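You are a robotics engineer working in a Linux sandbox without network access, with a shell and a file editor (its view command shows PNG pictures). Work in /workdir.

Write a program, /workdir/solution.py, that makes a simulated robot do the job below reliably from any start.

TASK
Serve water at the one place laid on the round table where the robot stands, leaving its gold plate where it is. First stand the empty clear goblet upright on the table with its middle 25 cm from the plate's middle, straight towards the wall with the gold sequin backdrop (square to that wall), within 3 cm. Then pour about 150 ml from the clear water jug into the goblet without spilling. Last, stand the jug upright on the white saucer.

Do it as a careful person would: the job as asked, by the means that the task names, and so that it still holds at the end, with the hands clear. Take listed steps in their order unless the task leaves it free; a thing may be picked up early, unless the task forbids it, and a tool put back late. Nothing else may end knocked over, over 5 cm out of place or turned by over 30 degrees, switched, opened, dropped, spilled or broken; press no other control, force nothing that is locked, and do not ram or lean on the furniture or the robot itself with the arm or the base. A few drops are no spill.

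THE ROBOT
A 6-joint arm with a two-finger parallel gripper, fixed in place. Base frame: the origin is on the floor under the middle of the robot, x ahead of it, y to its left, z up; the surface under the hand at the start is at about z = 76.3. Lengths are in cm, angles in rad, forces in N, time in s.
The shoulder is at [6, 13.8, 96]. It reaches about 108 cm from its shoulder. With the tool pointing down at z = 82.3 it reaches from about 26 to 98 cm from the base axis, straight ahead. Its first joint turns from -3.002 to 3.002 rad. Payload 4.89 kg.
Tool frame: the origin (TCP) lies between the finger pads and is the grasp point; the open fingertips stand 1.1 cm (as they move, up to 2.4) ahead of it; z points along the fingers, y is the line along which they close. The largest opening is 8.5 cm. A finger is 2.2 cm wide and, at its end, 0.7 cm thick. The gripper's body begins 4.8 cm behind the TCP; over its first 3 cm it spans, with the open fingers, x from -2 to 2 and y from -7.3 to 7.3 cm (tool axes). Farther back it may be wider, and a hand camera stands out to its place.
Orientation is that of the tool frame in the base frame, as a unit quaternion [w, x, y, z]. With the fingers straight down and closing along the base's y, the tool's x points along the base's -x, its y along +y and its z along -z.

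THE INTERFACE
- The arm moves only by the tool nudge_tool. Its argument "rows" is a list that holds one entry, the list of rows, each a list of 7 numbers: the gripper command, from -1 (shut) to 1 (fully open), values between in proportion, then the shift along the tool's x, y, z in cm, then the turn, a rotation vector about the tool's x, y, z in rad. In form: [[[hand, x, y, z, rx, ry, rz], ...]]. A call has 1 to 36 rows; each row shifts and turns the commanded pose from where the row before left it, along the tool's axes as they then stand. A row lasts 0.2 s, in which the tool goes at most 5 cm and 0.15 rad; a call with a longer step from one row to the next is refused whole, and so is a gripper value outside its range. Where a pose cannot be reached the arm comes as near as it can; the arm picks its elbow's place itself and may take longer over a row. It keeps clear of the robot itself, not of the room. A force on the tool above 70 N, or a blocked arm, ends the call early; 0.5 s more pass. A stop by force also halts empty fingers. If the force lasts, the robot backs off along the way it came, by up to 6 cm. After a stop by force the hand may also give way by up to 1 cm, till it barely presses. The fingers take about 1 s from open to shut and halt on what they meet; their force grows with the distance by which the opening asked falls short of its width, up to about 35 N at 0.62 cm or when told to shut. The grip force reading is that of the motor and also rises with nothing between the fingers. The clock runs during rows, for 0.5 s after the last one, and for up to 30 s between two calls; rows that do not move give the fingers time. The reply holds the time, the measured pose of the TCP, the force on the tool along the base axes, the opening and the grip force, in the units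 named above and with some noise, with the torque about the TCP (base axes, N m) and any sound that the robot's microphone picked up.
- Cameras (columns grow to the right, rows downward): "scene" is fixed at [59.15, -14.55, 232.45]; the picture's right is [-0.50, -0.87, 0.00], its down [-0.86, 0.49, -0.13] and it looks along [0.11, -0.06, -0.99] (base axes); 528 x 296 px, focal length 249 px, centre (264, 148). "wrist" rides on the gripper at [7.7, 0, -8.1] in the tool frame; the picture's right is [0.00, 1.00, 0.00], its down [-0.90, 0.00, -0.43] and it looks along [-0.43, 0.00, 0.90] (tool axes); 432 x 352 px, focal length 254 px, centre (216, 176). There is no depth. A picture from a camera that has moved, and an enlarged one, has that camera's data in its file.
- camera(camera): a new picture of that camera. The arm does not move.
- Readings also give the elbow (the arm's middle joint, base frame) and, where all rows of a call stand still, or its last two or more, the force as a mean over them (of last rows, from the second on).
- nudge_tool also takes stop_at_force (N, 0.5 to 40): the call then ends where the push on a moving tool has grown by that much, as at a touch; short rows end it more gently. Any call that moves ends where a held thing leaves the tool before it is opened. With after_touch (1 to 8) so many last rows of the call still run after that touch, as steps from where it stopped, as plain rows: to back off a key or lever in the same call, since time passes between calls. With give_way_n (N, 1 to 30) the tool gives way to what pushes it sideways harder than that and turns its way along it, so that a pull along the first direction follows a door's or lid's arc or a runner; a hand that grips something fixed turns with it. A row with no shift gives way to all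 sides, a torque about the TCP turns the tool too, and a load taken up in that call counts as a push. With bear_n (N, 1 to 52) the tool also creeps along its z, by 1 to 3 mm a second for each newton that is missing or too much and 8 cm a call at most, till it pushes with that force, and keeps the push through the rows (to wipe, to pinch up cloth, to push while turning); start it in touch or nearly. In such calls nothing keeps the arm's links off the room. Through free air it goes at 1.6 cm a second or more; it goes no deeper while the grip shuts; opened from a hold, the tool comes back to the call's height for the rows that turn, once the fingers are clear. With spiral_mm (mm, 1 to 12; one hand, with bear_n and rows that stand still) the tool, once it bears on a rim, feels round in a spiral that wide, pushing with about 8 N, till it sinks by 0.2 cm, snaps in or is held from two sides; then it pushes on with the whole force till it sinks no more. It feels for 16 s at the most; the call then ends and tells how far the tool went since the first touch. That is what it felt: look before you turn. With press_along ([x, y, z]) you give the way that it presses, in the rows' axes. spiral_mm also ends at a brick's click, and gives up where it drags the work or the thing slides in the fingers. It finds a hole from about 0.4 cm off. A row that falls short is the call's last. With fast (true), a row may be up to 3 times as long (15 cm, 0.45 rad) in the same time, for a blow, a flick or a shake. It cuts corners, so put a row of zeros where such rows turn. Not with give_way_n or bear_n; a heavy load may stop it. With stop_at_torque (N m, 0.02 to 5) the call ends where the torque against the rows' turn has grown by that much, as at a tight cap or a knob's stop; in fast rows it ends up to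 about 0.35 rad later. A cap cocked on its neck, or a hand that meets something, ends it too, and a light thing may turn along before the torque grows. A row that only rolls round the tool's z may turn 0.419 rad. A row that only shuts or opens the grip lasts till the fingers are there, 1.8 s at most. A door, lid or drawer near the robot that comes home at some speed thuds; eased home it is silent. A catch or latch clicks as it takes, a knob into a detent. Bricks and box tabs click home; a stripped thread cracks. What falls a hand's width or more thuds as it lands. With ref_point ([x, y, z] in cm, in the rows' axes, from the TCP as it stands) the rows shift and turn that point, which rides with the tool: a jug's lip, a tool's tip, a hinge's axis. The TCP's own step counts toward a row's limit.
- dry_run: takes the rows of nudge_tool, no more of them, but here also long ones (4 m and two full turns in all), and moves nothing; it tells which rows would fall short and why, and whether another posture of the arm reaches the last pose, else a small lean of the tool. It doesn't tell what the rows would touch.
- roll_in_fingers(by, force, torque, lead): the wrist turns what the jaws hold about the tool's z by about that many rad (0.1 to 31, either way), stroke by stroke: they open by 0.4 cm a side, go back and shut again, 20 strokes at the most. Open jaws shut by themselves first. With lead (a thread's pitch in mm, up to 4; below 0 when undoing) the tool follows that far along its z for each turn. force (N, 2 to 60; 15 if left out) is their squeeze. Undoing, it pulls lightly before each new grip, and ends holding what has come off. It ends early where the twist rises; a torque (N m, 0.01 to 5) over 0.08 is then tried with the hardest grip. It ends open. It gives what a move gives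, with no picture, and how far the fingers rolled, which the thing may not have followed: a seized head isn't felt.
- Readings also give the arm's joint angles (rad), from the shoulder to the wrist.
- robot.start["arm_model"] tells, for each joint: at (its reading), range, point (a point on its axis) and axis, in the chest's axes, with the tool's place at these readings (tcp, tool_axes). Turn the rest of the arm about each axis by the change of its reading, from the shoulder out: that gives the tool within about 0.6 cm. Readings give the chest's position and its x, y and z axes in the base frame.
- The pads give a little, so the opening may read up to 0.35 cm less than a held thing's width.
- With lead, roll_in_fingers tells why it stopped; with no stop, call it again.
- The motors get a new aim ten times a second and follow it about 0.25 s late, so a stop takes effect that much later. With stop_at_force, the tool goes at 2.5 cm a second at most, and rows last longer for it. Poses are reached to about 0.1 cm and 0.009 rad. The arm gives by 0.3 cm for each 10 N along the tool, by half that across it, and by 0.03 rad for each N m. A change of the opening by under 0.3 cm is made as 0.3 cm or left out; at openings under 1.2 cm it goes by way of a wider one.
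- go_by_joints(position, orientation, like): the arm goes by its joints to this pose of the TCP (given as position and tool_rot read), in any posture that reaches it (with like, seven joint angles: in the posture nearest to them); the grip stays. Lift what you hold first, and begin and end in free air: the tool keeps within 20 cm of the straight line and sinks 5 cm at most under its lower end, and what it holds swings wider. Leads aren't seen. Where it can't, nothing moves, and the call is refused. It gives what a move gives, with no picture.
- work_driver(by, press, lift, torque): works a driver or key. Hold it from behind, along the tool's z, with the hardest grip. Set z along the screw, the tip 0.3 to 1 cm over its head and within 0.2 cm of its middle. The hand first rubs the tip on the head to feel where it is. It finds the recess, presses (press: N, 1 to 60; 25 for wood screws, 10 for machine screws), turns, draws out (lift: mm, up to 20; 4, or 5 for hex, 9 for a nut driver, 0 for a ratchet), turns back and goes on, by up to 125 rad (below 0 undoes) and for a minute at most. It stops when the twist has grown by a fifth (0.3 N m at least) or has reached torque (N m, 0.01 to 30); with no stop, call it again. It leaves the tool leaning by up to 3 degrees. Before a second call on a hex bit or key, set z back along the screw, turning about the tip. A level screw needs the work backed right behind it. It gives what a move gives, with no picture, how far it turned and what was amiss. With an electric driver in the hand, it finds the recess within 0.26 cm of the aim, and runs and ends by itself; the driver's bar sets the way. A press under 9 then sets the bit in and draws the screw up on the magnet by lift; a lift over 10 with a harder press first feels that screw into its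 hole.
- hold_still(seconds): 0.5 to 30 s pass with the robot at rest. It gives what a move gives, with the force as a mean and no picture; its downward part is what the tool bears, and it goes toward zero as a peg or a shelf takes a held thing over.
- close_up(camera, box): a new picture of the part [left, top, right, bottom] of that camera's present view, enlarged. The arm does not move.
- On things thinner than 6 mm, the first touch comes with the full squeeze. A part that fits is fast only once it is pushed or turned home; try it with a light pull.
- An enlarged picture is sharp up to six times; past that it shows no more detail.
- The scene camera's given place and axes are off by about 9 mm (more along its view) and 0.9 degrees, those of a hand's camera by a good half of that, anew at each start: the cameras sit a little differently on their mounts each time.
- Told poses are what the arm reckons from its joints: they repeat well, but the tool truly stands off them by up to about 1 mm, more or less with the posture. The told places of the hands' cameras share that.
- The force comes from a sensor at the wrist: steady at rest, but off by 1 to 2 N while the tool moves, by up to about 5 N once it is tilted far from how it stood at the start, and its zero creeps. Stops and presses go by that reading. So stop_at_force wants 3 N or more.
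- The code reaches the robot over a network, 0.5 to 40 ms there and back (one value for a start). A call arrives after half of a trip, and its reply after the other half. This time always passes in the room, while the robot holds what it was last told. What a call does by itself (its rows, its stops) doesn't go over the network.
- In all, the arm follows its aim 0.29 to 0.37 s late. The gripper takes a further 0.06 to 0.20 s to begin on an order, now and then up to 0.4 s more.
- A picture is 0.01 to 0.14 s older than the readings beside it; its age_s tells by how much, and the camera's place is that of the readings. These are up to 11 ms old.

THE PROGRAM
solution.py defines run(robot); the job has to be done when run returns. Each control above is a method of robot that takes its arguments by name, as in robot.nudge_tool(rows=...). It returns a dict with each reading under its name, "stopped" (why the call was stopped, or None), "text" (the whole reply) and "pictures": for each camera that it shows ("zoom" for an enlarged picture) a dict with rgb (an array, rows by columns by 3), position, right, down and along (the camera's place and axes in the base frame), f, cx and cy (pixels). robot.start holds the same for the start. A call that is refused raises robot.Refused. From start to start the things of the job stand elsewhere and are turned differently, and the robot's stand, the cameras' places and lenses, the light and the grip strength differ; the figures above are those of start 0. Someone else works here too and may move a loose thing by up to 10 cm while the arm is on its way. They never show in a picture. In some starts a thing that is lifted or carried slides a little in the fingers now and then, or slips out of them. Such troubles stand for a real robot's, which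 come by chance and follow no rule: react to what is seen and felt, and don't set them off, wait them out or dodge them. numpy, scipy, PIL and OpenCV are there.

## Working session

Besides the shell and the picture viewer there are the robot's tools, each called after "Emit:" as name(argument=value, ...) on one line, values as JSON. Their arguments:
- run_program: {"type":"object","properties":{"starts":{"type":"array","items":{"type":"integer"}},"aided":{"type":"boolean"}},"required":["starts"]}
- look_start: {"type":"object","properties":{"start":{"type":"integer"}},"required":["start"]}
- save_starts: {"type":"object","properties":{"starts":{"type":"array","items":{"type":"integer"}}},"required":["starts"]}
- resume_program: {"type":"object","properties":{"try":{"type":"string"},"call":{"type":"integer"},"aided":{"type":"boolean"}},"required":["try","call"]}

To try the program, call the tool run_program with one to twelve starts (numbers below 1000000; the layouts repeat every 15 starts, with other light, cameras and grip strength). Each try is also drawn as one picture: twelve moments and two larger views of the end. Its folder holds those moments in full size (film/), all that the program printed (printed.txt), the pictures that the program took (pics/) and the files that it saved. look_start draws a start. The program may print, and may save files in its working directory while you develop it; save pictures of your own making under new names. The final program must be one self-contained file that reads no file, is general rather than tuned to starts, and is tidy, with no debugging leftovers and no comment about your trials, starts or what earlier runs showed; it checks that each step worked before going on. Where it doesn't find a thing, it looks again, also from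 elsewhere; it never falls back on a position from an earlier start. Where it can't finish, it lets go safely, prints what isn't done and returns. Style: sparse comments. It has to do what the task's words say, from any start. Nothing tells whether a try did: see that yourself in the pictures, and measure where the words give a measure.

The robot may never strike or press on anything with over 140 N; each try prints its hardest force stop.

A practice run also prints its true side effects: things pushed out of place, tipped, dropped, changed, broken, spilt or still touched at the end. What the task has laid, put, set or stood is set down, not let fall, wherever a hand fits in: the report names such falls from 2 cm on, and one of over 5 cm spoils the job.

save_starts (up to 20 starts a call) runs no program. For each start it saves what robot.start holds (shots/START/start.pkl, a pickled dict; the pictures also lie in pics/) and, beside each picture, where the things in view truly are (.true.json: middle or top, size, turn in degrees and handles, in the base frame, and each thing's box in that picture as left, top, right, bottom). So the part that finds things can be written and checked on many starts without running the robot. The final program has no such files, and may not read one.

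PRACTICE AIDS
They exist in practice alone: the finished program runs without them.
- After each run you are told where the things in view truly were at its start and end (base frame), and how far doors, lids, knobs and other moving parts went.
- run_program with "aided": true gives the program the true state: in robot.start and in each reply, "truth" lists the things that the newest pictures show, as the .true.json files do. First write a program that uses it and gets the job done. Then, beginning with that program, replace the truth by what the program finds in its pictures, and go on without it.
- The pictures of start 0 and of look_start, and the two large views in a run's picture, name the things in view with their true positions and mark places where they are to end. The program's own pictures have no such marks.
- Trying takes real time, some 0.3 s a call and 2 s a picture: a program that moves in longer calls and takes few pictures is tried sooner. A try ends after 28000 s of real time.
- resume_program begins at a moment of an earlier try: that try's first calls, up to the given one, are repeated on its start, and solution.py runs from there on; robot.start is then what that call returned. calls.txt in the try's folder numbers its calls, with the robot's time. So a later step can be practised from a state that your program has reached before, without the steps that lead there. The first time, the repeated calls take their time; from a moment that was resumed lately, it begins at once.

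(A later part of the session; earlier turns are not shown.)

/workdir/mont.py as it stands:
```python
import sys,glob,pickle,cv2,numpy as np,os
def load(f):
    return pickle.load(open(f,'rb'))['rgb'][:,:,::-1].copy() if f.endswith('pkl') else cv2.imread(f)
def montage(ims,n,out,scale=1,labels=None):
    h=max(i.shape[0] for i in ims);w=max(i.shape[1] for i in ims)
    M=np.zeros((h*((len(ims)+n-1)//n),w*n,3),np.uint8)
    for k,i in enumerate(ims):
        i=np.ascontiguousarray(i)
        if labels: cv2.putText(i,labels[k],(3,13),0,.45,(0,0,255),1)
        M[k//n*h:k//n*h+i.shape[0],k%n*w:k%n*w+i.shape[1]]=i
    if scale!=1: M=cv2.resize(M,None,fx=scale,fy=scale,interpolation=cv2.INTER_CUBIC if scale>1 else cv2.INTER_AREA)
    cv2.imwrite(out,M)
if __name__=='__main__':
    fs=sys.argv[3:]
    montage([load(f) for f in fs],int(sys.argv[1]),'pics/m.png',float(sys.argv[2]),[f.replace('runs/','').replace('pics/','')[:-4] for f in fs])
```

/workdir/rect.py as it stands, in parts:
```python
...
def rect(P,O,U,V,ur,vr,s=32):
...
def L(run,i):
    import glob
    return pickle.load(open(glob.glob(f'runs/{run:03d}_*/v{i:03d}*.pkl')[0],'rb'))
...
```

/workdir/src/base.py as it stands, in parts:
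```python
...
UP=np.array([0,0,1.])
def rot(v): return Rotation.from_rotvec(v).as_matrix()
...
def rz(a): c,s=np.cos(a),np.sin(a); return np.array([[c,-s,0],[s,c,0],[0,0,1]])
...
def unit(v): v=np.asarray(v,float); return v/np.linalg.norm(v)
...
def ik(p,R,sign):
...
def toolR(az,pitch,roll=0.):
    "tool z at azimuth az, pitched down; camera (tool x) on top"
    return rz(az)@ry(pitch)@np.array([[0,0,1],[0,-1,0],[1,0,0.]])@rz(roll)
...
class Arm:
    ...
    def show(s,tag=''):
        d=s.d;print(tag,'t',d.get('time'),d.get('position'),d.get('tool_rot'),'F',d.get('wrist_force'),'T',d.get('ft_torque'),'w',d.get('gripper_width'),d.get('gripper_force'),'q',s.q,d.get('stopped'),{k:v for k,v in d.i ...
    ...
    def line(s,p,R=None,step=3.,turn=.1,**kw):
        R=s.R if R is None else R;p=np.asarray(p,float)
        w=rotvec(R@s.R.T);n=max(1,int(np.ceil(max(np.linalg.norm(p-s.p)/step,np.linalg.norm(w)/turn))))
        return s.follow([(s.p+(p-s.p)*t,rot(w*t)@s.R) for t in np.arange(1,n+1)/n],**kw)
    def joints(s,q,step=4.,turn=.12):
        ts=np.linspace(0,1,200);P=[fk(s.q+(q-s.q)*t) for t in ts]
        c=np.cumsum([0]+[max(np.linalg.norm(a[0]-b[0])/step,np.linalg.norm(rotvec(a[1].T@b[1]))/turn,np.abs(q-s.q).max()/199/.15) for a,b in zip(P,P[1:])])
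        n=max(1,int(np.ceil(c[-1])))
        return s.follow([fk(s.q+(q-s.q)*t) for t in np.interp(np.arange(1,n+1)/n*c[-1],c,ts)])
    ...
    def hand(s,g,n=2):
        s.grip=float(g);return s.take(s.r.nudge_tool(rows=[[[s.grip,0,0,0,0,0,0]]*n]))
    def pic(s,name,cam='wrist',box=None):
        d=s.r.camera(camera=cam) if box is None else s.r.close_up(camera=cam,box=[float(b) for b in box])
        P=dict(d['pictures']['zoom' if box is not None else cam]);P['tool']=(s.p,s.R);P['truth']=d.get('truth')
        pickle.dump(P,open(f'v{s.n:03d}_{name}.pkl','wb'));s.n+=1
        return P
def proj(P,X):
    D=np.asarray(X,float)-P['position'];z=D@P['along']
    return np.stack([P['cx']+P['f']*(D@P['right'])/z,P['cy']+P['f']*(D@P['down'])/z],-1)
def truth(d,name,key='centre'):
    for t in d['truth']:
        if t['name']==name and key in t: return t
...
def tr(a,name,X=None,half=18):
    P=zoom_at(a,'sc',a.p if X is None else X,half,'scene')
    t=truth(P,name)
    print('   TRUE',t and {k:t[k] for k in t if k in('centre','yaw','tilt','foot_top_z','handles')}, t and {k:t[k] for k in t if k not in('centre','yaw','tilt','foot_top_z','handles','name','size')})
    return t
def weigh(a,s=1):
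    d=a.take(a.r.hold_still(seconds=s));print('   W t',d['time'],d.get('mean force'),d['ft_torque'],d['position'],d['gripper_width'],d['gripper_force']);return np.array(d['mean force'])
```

View /workdir/pics/m.png

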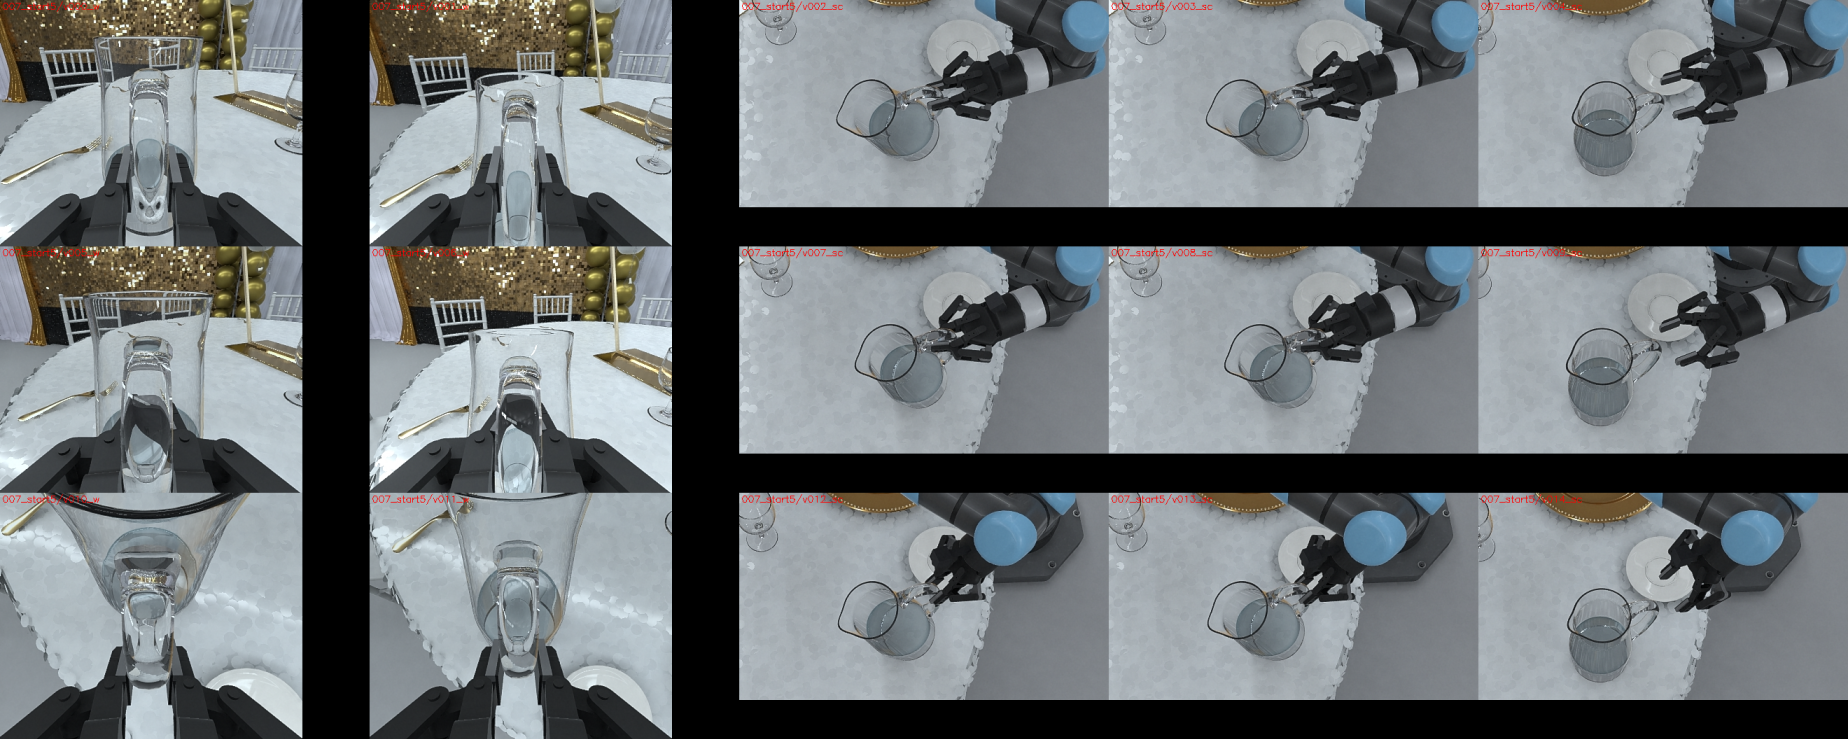

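```bash
cd /workdir; cat > src/e5.py <<'E'
def grasp(t,u,z,slope,pitch,deep,side):
    J=np.array(t['centre']);yaw=np.radians(t['yaw']);h=rz(yaw)[:,0]
    R=rot(slope*rz(yaw)[:,1])@toolR(yaw+side*np.pi/2,pitch)
    H=J+(u-2.2)*h;H[2]=76.3+z
    return H+deep*R[:,2],R
CASES=((10.26,13.3,0.05,.8,0),(9.9,11,.22,.8,0),(9.9,11,.22,1.0,-.3),(9.9,11,.22,.5,0),(9.9,11,.22,.2,.5))
def run(robot):
    a=Arm(robot)
    t=truth(robot.start,'water jug')
    first=True
    for c in CASES:
        print('=====',c)
        H,R=grasp(t,*c,-1)
        a.grip=-.05
        if first: a.joints(ik(H-8*R[:,2]+[0,0,15],R,1));first=False
        a.line(H-7*R[:,2],R);a.line(H,R,step=2);weigh(a);a.show()
        a.hand(-1,3);weigh(a);a.pic('w');tr(a,'water jug')
        a.line(H+[0,0,5],R,step=.4);weigh(a);a.pic('w');tr(a,'water jug')
        weigh(a,4)
        a.line(H,R,step=.4);weigh(a);a.hand(-.05);a.line(a.p-7*R[:,2],R);t=tr(a,'water jug')
E
cat src/base.py src/e5.py > solution.py; python3 -c "
from solution import *
for c in CASES:
    H,R=grasp(dict(centre=[68.7, -49.4, 86.8],yaw=104),*c,-1);print(H,ik(H,R,1),ik(H,R,-1),ik(H-8*R[:,2]+[0,0,15],R,1))
"
```

```text
[ 66.75 -41.58  89.6 ] [-1.01  0.6   1.74  2.68  0.86  2.  ] [-1.01  0.91  0.97 -0.93 -0.86 -1.15] [-1.1   0.27  1.6   2.14  0.84  1.88]
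[ 66.84 -41.93  87.3 ] [-0.99  0.65  1.81  2.95  0.92  1.98] [-0.99  0.85  1.12 -0.68 -0.92 -1.16] [-1.08  0.25  1.75  2.44  0.88  1.88]
[ 66.67 -41.91  87.55] [-0.93  0.6   1.76  2.79  1.13  2.  ] [-0.93  0.87  1.01 -0.83 -1.13 -1.14] [-0.99  0.25  1.64  2.29  1.1   1.94]
[ 66.84 -41.93  87.3 ] [-1.07  0.77  1.83  3.2   0.6   2.02] [-1.07  0.86  1.22 -0.45 -0.6  -1.12] [-1.19  0.33  1.88  2.65  0.54  1.83]
[ 67.32 -41.83  87.2 ] [-1.11  0.99  1.7   3.61  0.32  2.29] [-1.11  0.89  1.31 -0.03 -0.32 -0.85] [-1.25  0.52  1.91  2.99  0.23  1.92]
```

```bash
cd /workdir; sed -i 's/,(9.9,11,.22,.2,.5))/,(9.9,11,.22,.8,1.2))/' src/e5.py; cat src/base.py src/e5.py > solution.py
```

```text
(no output)
```

Emit:
run_program(starts=[5], aided=true)

```text
start 5: the program ran to its end; ended at 131 s after 86 calls; force stops 0; side effects: none; picture: runs/008_start5/film.png
truly, at the start (base frame, cm): goblet middle [43.0, -72.0, 83.7], turned 180.0 degrees; front round table top [40.0, -100.0, 76.3], turned 180.0 degrees; water jug middle [68.7, -49.4, 86.8], turned 104.0 degrees; saucer top [50.5, -34.1, 76.9], turned -95.0 degrees
truly, at the end (base frame, cm): goblet middle [43.0, -72.0, 83.7], turned 180.0 degrees; front round table top [40.0, -100.0, 76.3], turned 180.0 degrees; water jug middle [65.7, -48.8, 86.8], turned 84.0 degrees; saucer middle [50.5, -34.1, 77.3], turned -95.0 degrees; fork middle [88.0, -56.9, 77.1], turned -124.0 degrees; charger plate middle [22.5, -45.8, 77.2], turned 180.0 degrees
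'yaw': 95.0, 'tilt': 10, 'foot_top_z': [78.1, 102.4], 'handles': [[67.3, -41.5, 94.4]]} {}
   W t 73.5 [-0.91, 1.05, -13.96] [1.03, -0.01, -0.06] [66.81, -41.62, 92.35] 1.55 30.6
   W t 78.3 [-0.77, 4.33, 1.85] [-0.68, -0.3, 0.04] [66.68, -41.54, 88.23] 1.52 31.0
   TRUE {'centre': [67.3, -48.8, 86.8], 'yaw': 93.0, 'tilt': 0, 'foot_top_z': [76.3, 97.3], 'handles': [[67.0, -40.8, 89.6]]} {}
===== (9.9, 11, 0.22, 0.5, 0)
   W t 85.8 [-1.36, 1.61, -0.47] [-0.03, -0.19, -0.11] [66.88, -41.14, 87.28] 4.09 0.0
 t 85.8 [66.88, -41.14, 87.28] [0.08, 0.853, 0.078, 0.509] F [-1.3, 1.4, -0.6] T [-0.03, -0.19, -0.11] w 4.09 0.0 q [-1.03  0.78  1.89  3.49  0.76  2.3 ] None {'mean force': [-1.36, 1.61, -0.47]}
   W t 89.2 [-1.41, -0.66, 0.38] [-0.74, -0.21, -0.22] [66.85, -41.23, 87.35] 1.64 30.6
   TRUE {'centre': [67.3, -48.7, 86.8], 'yaw': 93.0, 'tilt': 0, 'foot_top_z': [76.3, 97.3], 'handles': [[66.9, -40.7, 89.6]]} {}
   W t 94.0 [-1.52, 1.49, -13.83] [1.03, -0.18, -0.13] [67.04, -41.03, 92.2] 1.71 30.8
   TRUE {'centre': [67.3, -48.2, 89.6], 'yaw': 91.0, 'tilt': 15, 'foot_top_z': [77.1, 102.1], 'handles': [[67.2, -41.1, 94.4]]} {}
   W t 98.7 [-1.52, 1.4, -13.91] [1.03, -0.17, -0.11] [67.04, -41.04, 92.2] 1.71 30.9
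   W t 103.5 [-1.81, 5.97, 1.43] [-0.62, -0.1, -0.21] [66.83, -41.05, 87.91] 1.49 30.8
   TRUE {'centre': [67.2, -48.5, 86.8], 'yaw': 92.0, 'tilt': 0, 'foot_top_z': [76.3, 97.3], 'handles': [[66.9, -40.4, 89.6]]} {}
===== (9.9, 11, 0.22, 0.8, 1.2)
   W t 110.7 [-1.06, 2.23, -0.87] [-0.18, -0.26, -0.16] [67.81, -40.99, 86.43] 4.03 0.0
 t 110.7 [67.81, -40.99, 86.43] [0.096, 0.92, 0.055, 0.376] F [-1.2, 2.1, -1.0] T [-0.18, -0.26, -0.16] w 4.03 0.0 q [-0.93  0.67  1.85  3.17  1.07  2.26] None {'mean force': [-1.06, 2.23, -0.87]}
   W t 114.1 [-1.41, -1.03, -0.3] [-0.7, -0.11, -0.29] [67.77, -41.13, 86.51] 1.67 29.3
   TRUE {'centre': [67.2, -48.4, 86.8], 'yaw': 92.0, 'tilt': 0, 'foot_top_z': [76.3, 97.3], 'handles': [[66.9, -40.3, 89.6]]} {}
   W t 119.0 [-1.22, 1.94, -14.27] [0.96, -0.47, -0.15] [67.79, -40.9, 91.36] 1.61 28.9
   TRUE {'centre': [66.2, -48.1, 90.0], 'yaw': 84.0, 'tilt': 13, 'foot_top_z': [77.6, 102.5], 'handles': [[67.2, -40.8, 94.5]]} {}
   W t 123.6 [-1.21, 1.96, -14.3] [0.91, -0.44, -0.19] [67.79, -40.9, 91.36] 1.61 29.5
   W t 128.4 [-1.04, 6.53, 3.14] [-0.86, -0.23, -0.23] [67.66, -40.97, 87.13] 1.49 30.7
   TRUE {'centre': [65.7, -48.8, 86.8], 'yaw': 84.0, 'tilt': 0, 'foot_top_z': [76.3, 97.3], 'handles': [[66.5, -40.8, 89.6]]} {}
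```

```bash
cd /workdir; head -n 29 runs/008_start5/printed.txt | cut -c1-150; python3 mont.py 5 .7 runs/008_start5/v00*.pkl runs/008_start5/v01[0-4]*.pkl
```

```text
===== (10.26, 13.3, 0.05, 0.8, 0)
   W t 10.5 [0.5, 1.6, 0.53] [-0.14, 0.04, -0.09] [66.68, -41.55, 89.61] 4.09 0.1
 t 10.5 [66.68, -41.55, 89.61] [-0.02, 0.919, 0.122, 0.375] F [0.4, 1.7, 0.4] T [-0.14, 0.04, -0.09] w 4.09 0.1 q [-1.01  0.6   1.75  2.69  0.87  2.  
   W t 13.9 [-0.54, -0.81, 2.69] [-0.77, -0.31, -0.25] [66.67, -41.62, 89.65] 1.71 31.1
   TRUE {'centre': [68.7, -49.3, 86.8], 'yaw': 105.0, 'tilt': 0, 'foot_top_z': [76.3, 97.3], 'handles': [[66.6, -41.5, 89.6]]} {}
   W t 18.8 [-0.14, 1.31, -13.62] [1.08, 0.08, -0.09] [66.78, -41.59, 94.53] 1.8 29.6
   TRUE {'centre': [67.7, -49.0, 90.5], 'yaw': 100.0, 'tilt': 11, 'foot_top_z': [78.3, 102.8], 'handles': [[66.8, -41.5, 94.5]]} {}
   W t 23.4 [-0.13, 1.33, -13.6] [1.08, 0.07, -0.08] [66.78, -41.59, 94.53] 1.8 29.6
   W t 28.2 [-2.8, 4.85, 2.43] [-0.24, -0.6, -0.19] [66.59, -41.57, 90.17] 1.55 30.9
   TRUE {'centre': [67.9, -49.5, 86.8], 'yaw': 96.0, 'tilt': 0, 'foot_top_z': [76.3, 97.3], 'handles': [[67.0, -41.5, 89.6]]} {}
===== (9.9, 11, 0.22, 0.8, 0)
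   W t 35.4 [-1.01, 1.72, -0.37] [-0.1, -0.14, -0.09] [67.1, -41.89, 87.24] 4.03 0.1
 t 35.4 [67.1, -41.89, 87.24] [0.081, 0.918, 0.089, 0.378] F [-0.8, 1.7, -0.4] T [-0.1, -0.14, -0.09] w 4.03 0.1 q [-0.96  0.65  1.84  3.08  1.    2.1
   W t 38.8 [-0.68, -1.51, 2.04] [-0.84, -0.04, -0.22] [67.09, -42.0, 87.31] 1.77 29.4
   TRUE {'centre': [67.9, -49.4, 86.8], 'yaw': 96.0, 'tilt': 0, 'foot_top_z': [76.3, 97.3], 'handles': [[67.0, -41.4, 89.6]]} {}
   W t 43.7 [-0.37, 2.29, -14.24] [0.91, -0.06, -0.21] [67.04, -41.84, 92.19] 1.61 30.0
   TRUE {'centre': [67.5, -49.1, 90.2], 'yaw': 94.0, 'tilt': 11, 'foot_top_z': [78.2, 102.2], 'handles': [[67.0, -41.7, 94.5]]} {}
   W t 48.3 [-0.41, 2.29, -14.25] [0.95, -0.07, -0.17] [67.04, -41.84, 92.19] 1.61 29.7
   W t 53.1 [-1.13, 5.97, 2.35] [-0.69, -0.24, -0.05] [67.1, -41.8, 87.97] 1.49 30.9
   TRUE {'centre': [67.5, -49.3, 86.8], 'yaw': 94.0, 'tilt': 0, 'foot_top_z': [76.3, 97.3], 'handles': [[67.0, -41.2, 89.6]]} {}
===== (9.9, 11, 0.22, 1.0, -0.3)
   W t 60.5 [-0.54, 0.85, 0.17] [-0.09, -0.08, -0.01] [66.78, -41.59, 87.48] 4.03 0.2
 t 60.5 [66.78, -41.59, 87.48] [0.097, 0.952, 0.065, 0.283] F [-0.5, 0.8, 0.1] T [-0.09, -0.08, -0.01] w 4.03 0.2 q [-0.9   0.6   1.8   2.9   1.23  2.
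   W t 63.9 [-0.39, -1.25, 0.91] [-1.05, -0.09, -0.16] [66.77, -41.72, 87.58] 1.77 29.7
   TRUE {'centre': [67.5, -49.2, 86.8], 'yaw': 94.0, 'tilt': 0, 'foot_top_z': [76.3, 97.3], 'handles': [[67.0, -41.1, 89.6]]} {}
   W t 68.9 [-0.9, 1.1, -14.01] [1.04, -0.02, -0.04] [66.81, -41.62, 92.35] 1.55 30.7
   TRUE {'centre': [67.7, -48.9, 90.2], 'yaw': 95.0, 'tilt': 10, 'foot_top_z': [78.1, 102.4], 'handles': [[67.3, -41.5, 94.4]]} {}
   W t 73.5 [-0.91, 1.05, -13.96] [1.03, -0.01, -0.06] [66.81, -41.62, 92.35] 1.55 30.6
   W t 78.3 [-0.77, 4.33, 1.85] [-0.68, -0.3, 0.04] [66.68, -41.54, 88.23] 1.52 31.0
```

View /workdir/pics/m.png

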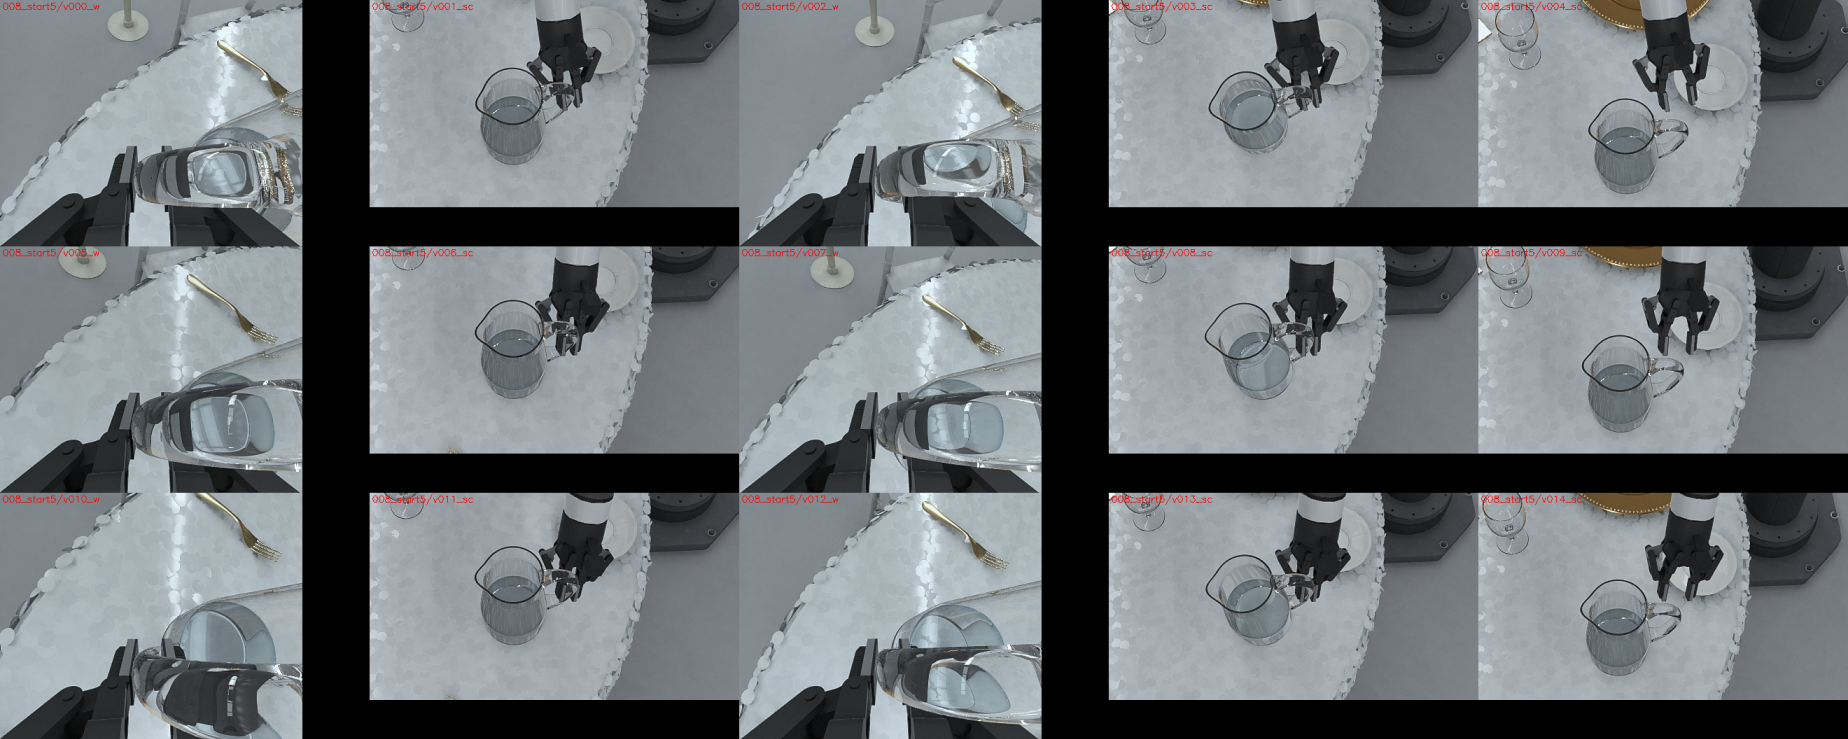

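```bash
cd /workdir; cat > t.py <<'E'
from rect import *
U=rz(np.radians(128))[:,0];O=[38.7,-98.2,76.3]
ims=[rect(L(5,14),O,U,UP,(-45,45),(-5,100),6),rect(L(4,2),O,U,UP,(-45,45),(-5,100),6)]
for s in (9,17):
    P=pickle.load(open(f'shots/{s}/start.pkl','rb'))['pictures']['scene'];o=np.array(O)+([5,-5,0] if s==9 else 0)
    ims.append(rect(P,o,U,UP,(-45,45),(-5,100),6))
P=L(5,14);d=unit((np.array(O)-P['position'])*[1,1,0])
ims.append(rect(P,O,np.cross(d,UP),UP,(-45,45),(-5,100),6))
P=pickle.load(open(f'shots/10/start.pkl','rb'))['pictures']['scene']
ims.append(rect(P,O,U,np.cross(UP,U),(-45,45),(-50,50),6))
montage(ims,3,'pics/m.png')
E
python3 t.py
```

```text
(no output)
```

View /workdir/pics/m.png

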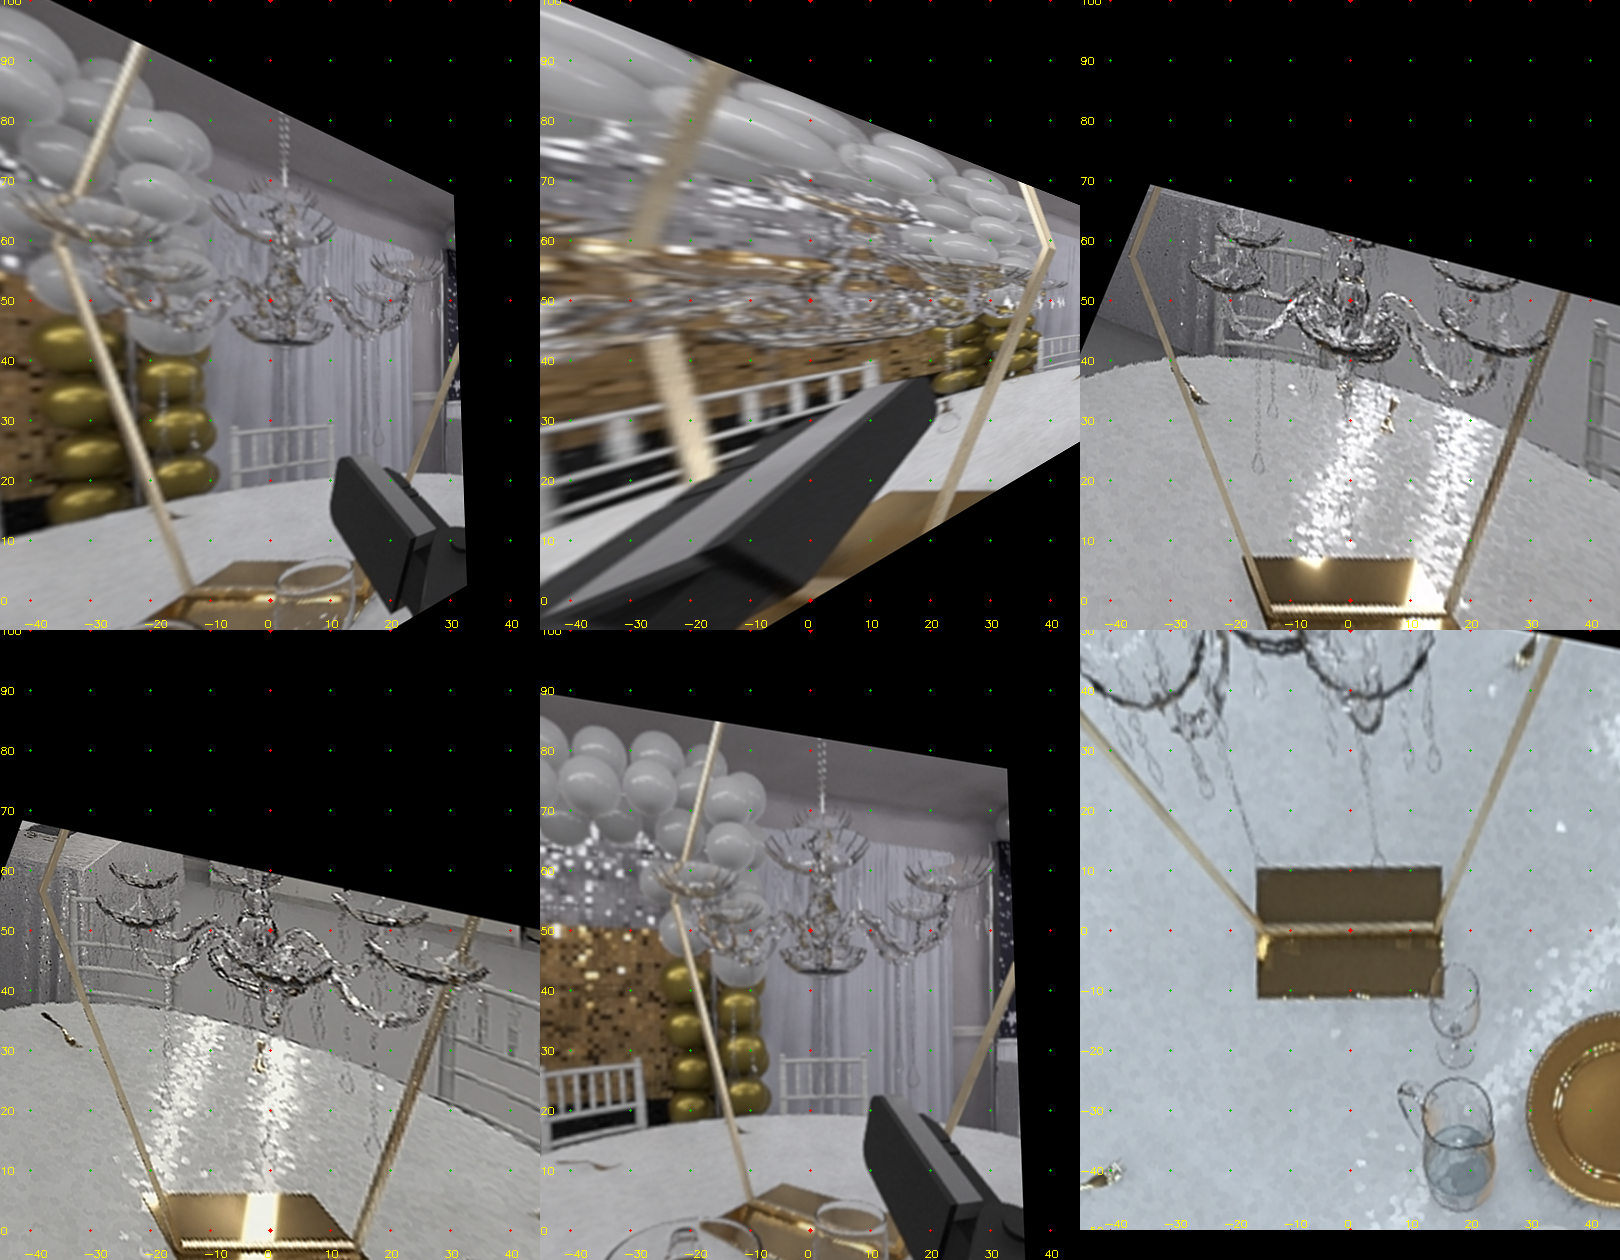

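```bash
cd /workdir; cat > t.py <<'E'
from rect import *
ims=[]
for s in (2,4,5,6,9,10,12,13,17,18,19,8):
    P=pickle.load(open(f'shots/{s}/start.pkl','rb'))['pictures']['scene'];im=P['rgb'][:,:,::-1].copy()
    for z in range(80,170,10):
        cv2.circle(im,tuple(proj(P,[-14,-22,z]).astype(int)),2,(0,0,255),-1)
    cv2.circle(im,tuple(proj(P,[6,0,96]).astype(int)),2,(0,255,0),-1)
    ims.append(im)
montage(ims,3,'pics/m.png')
E
python3 t.py
```

```text
(no output)
```

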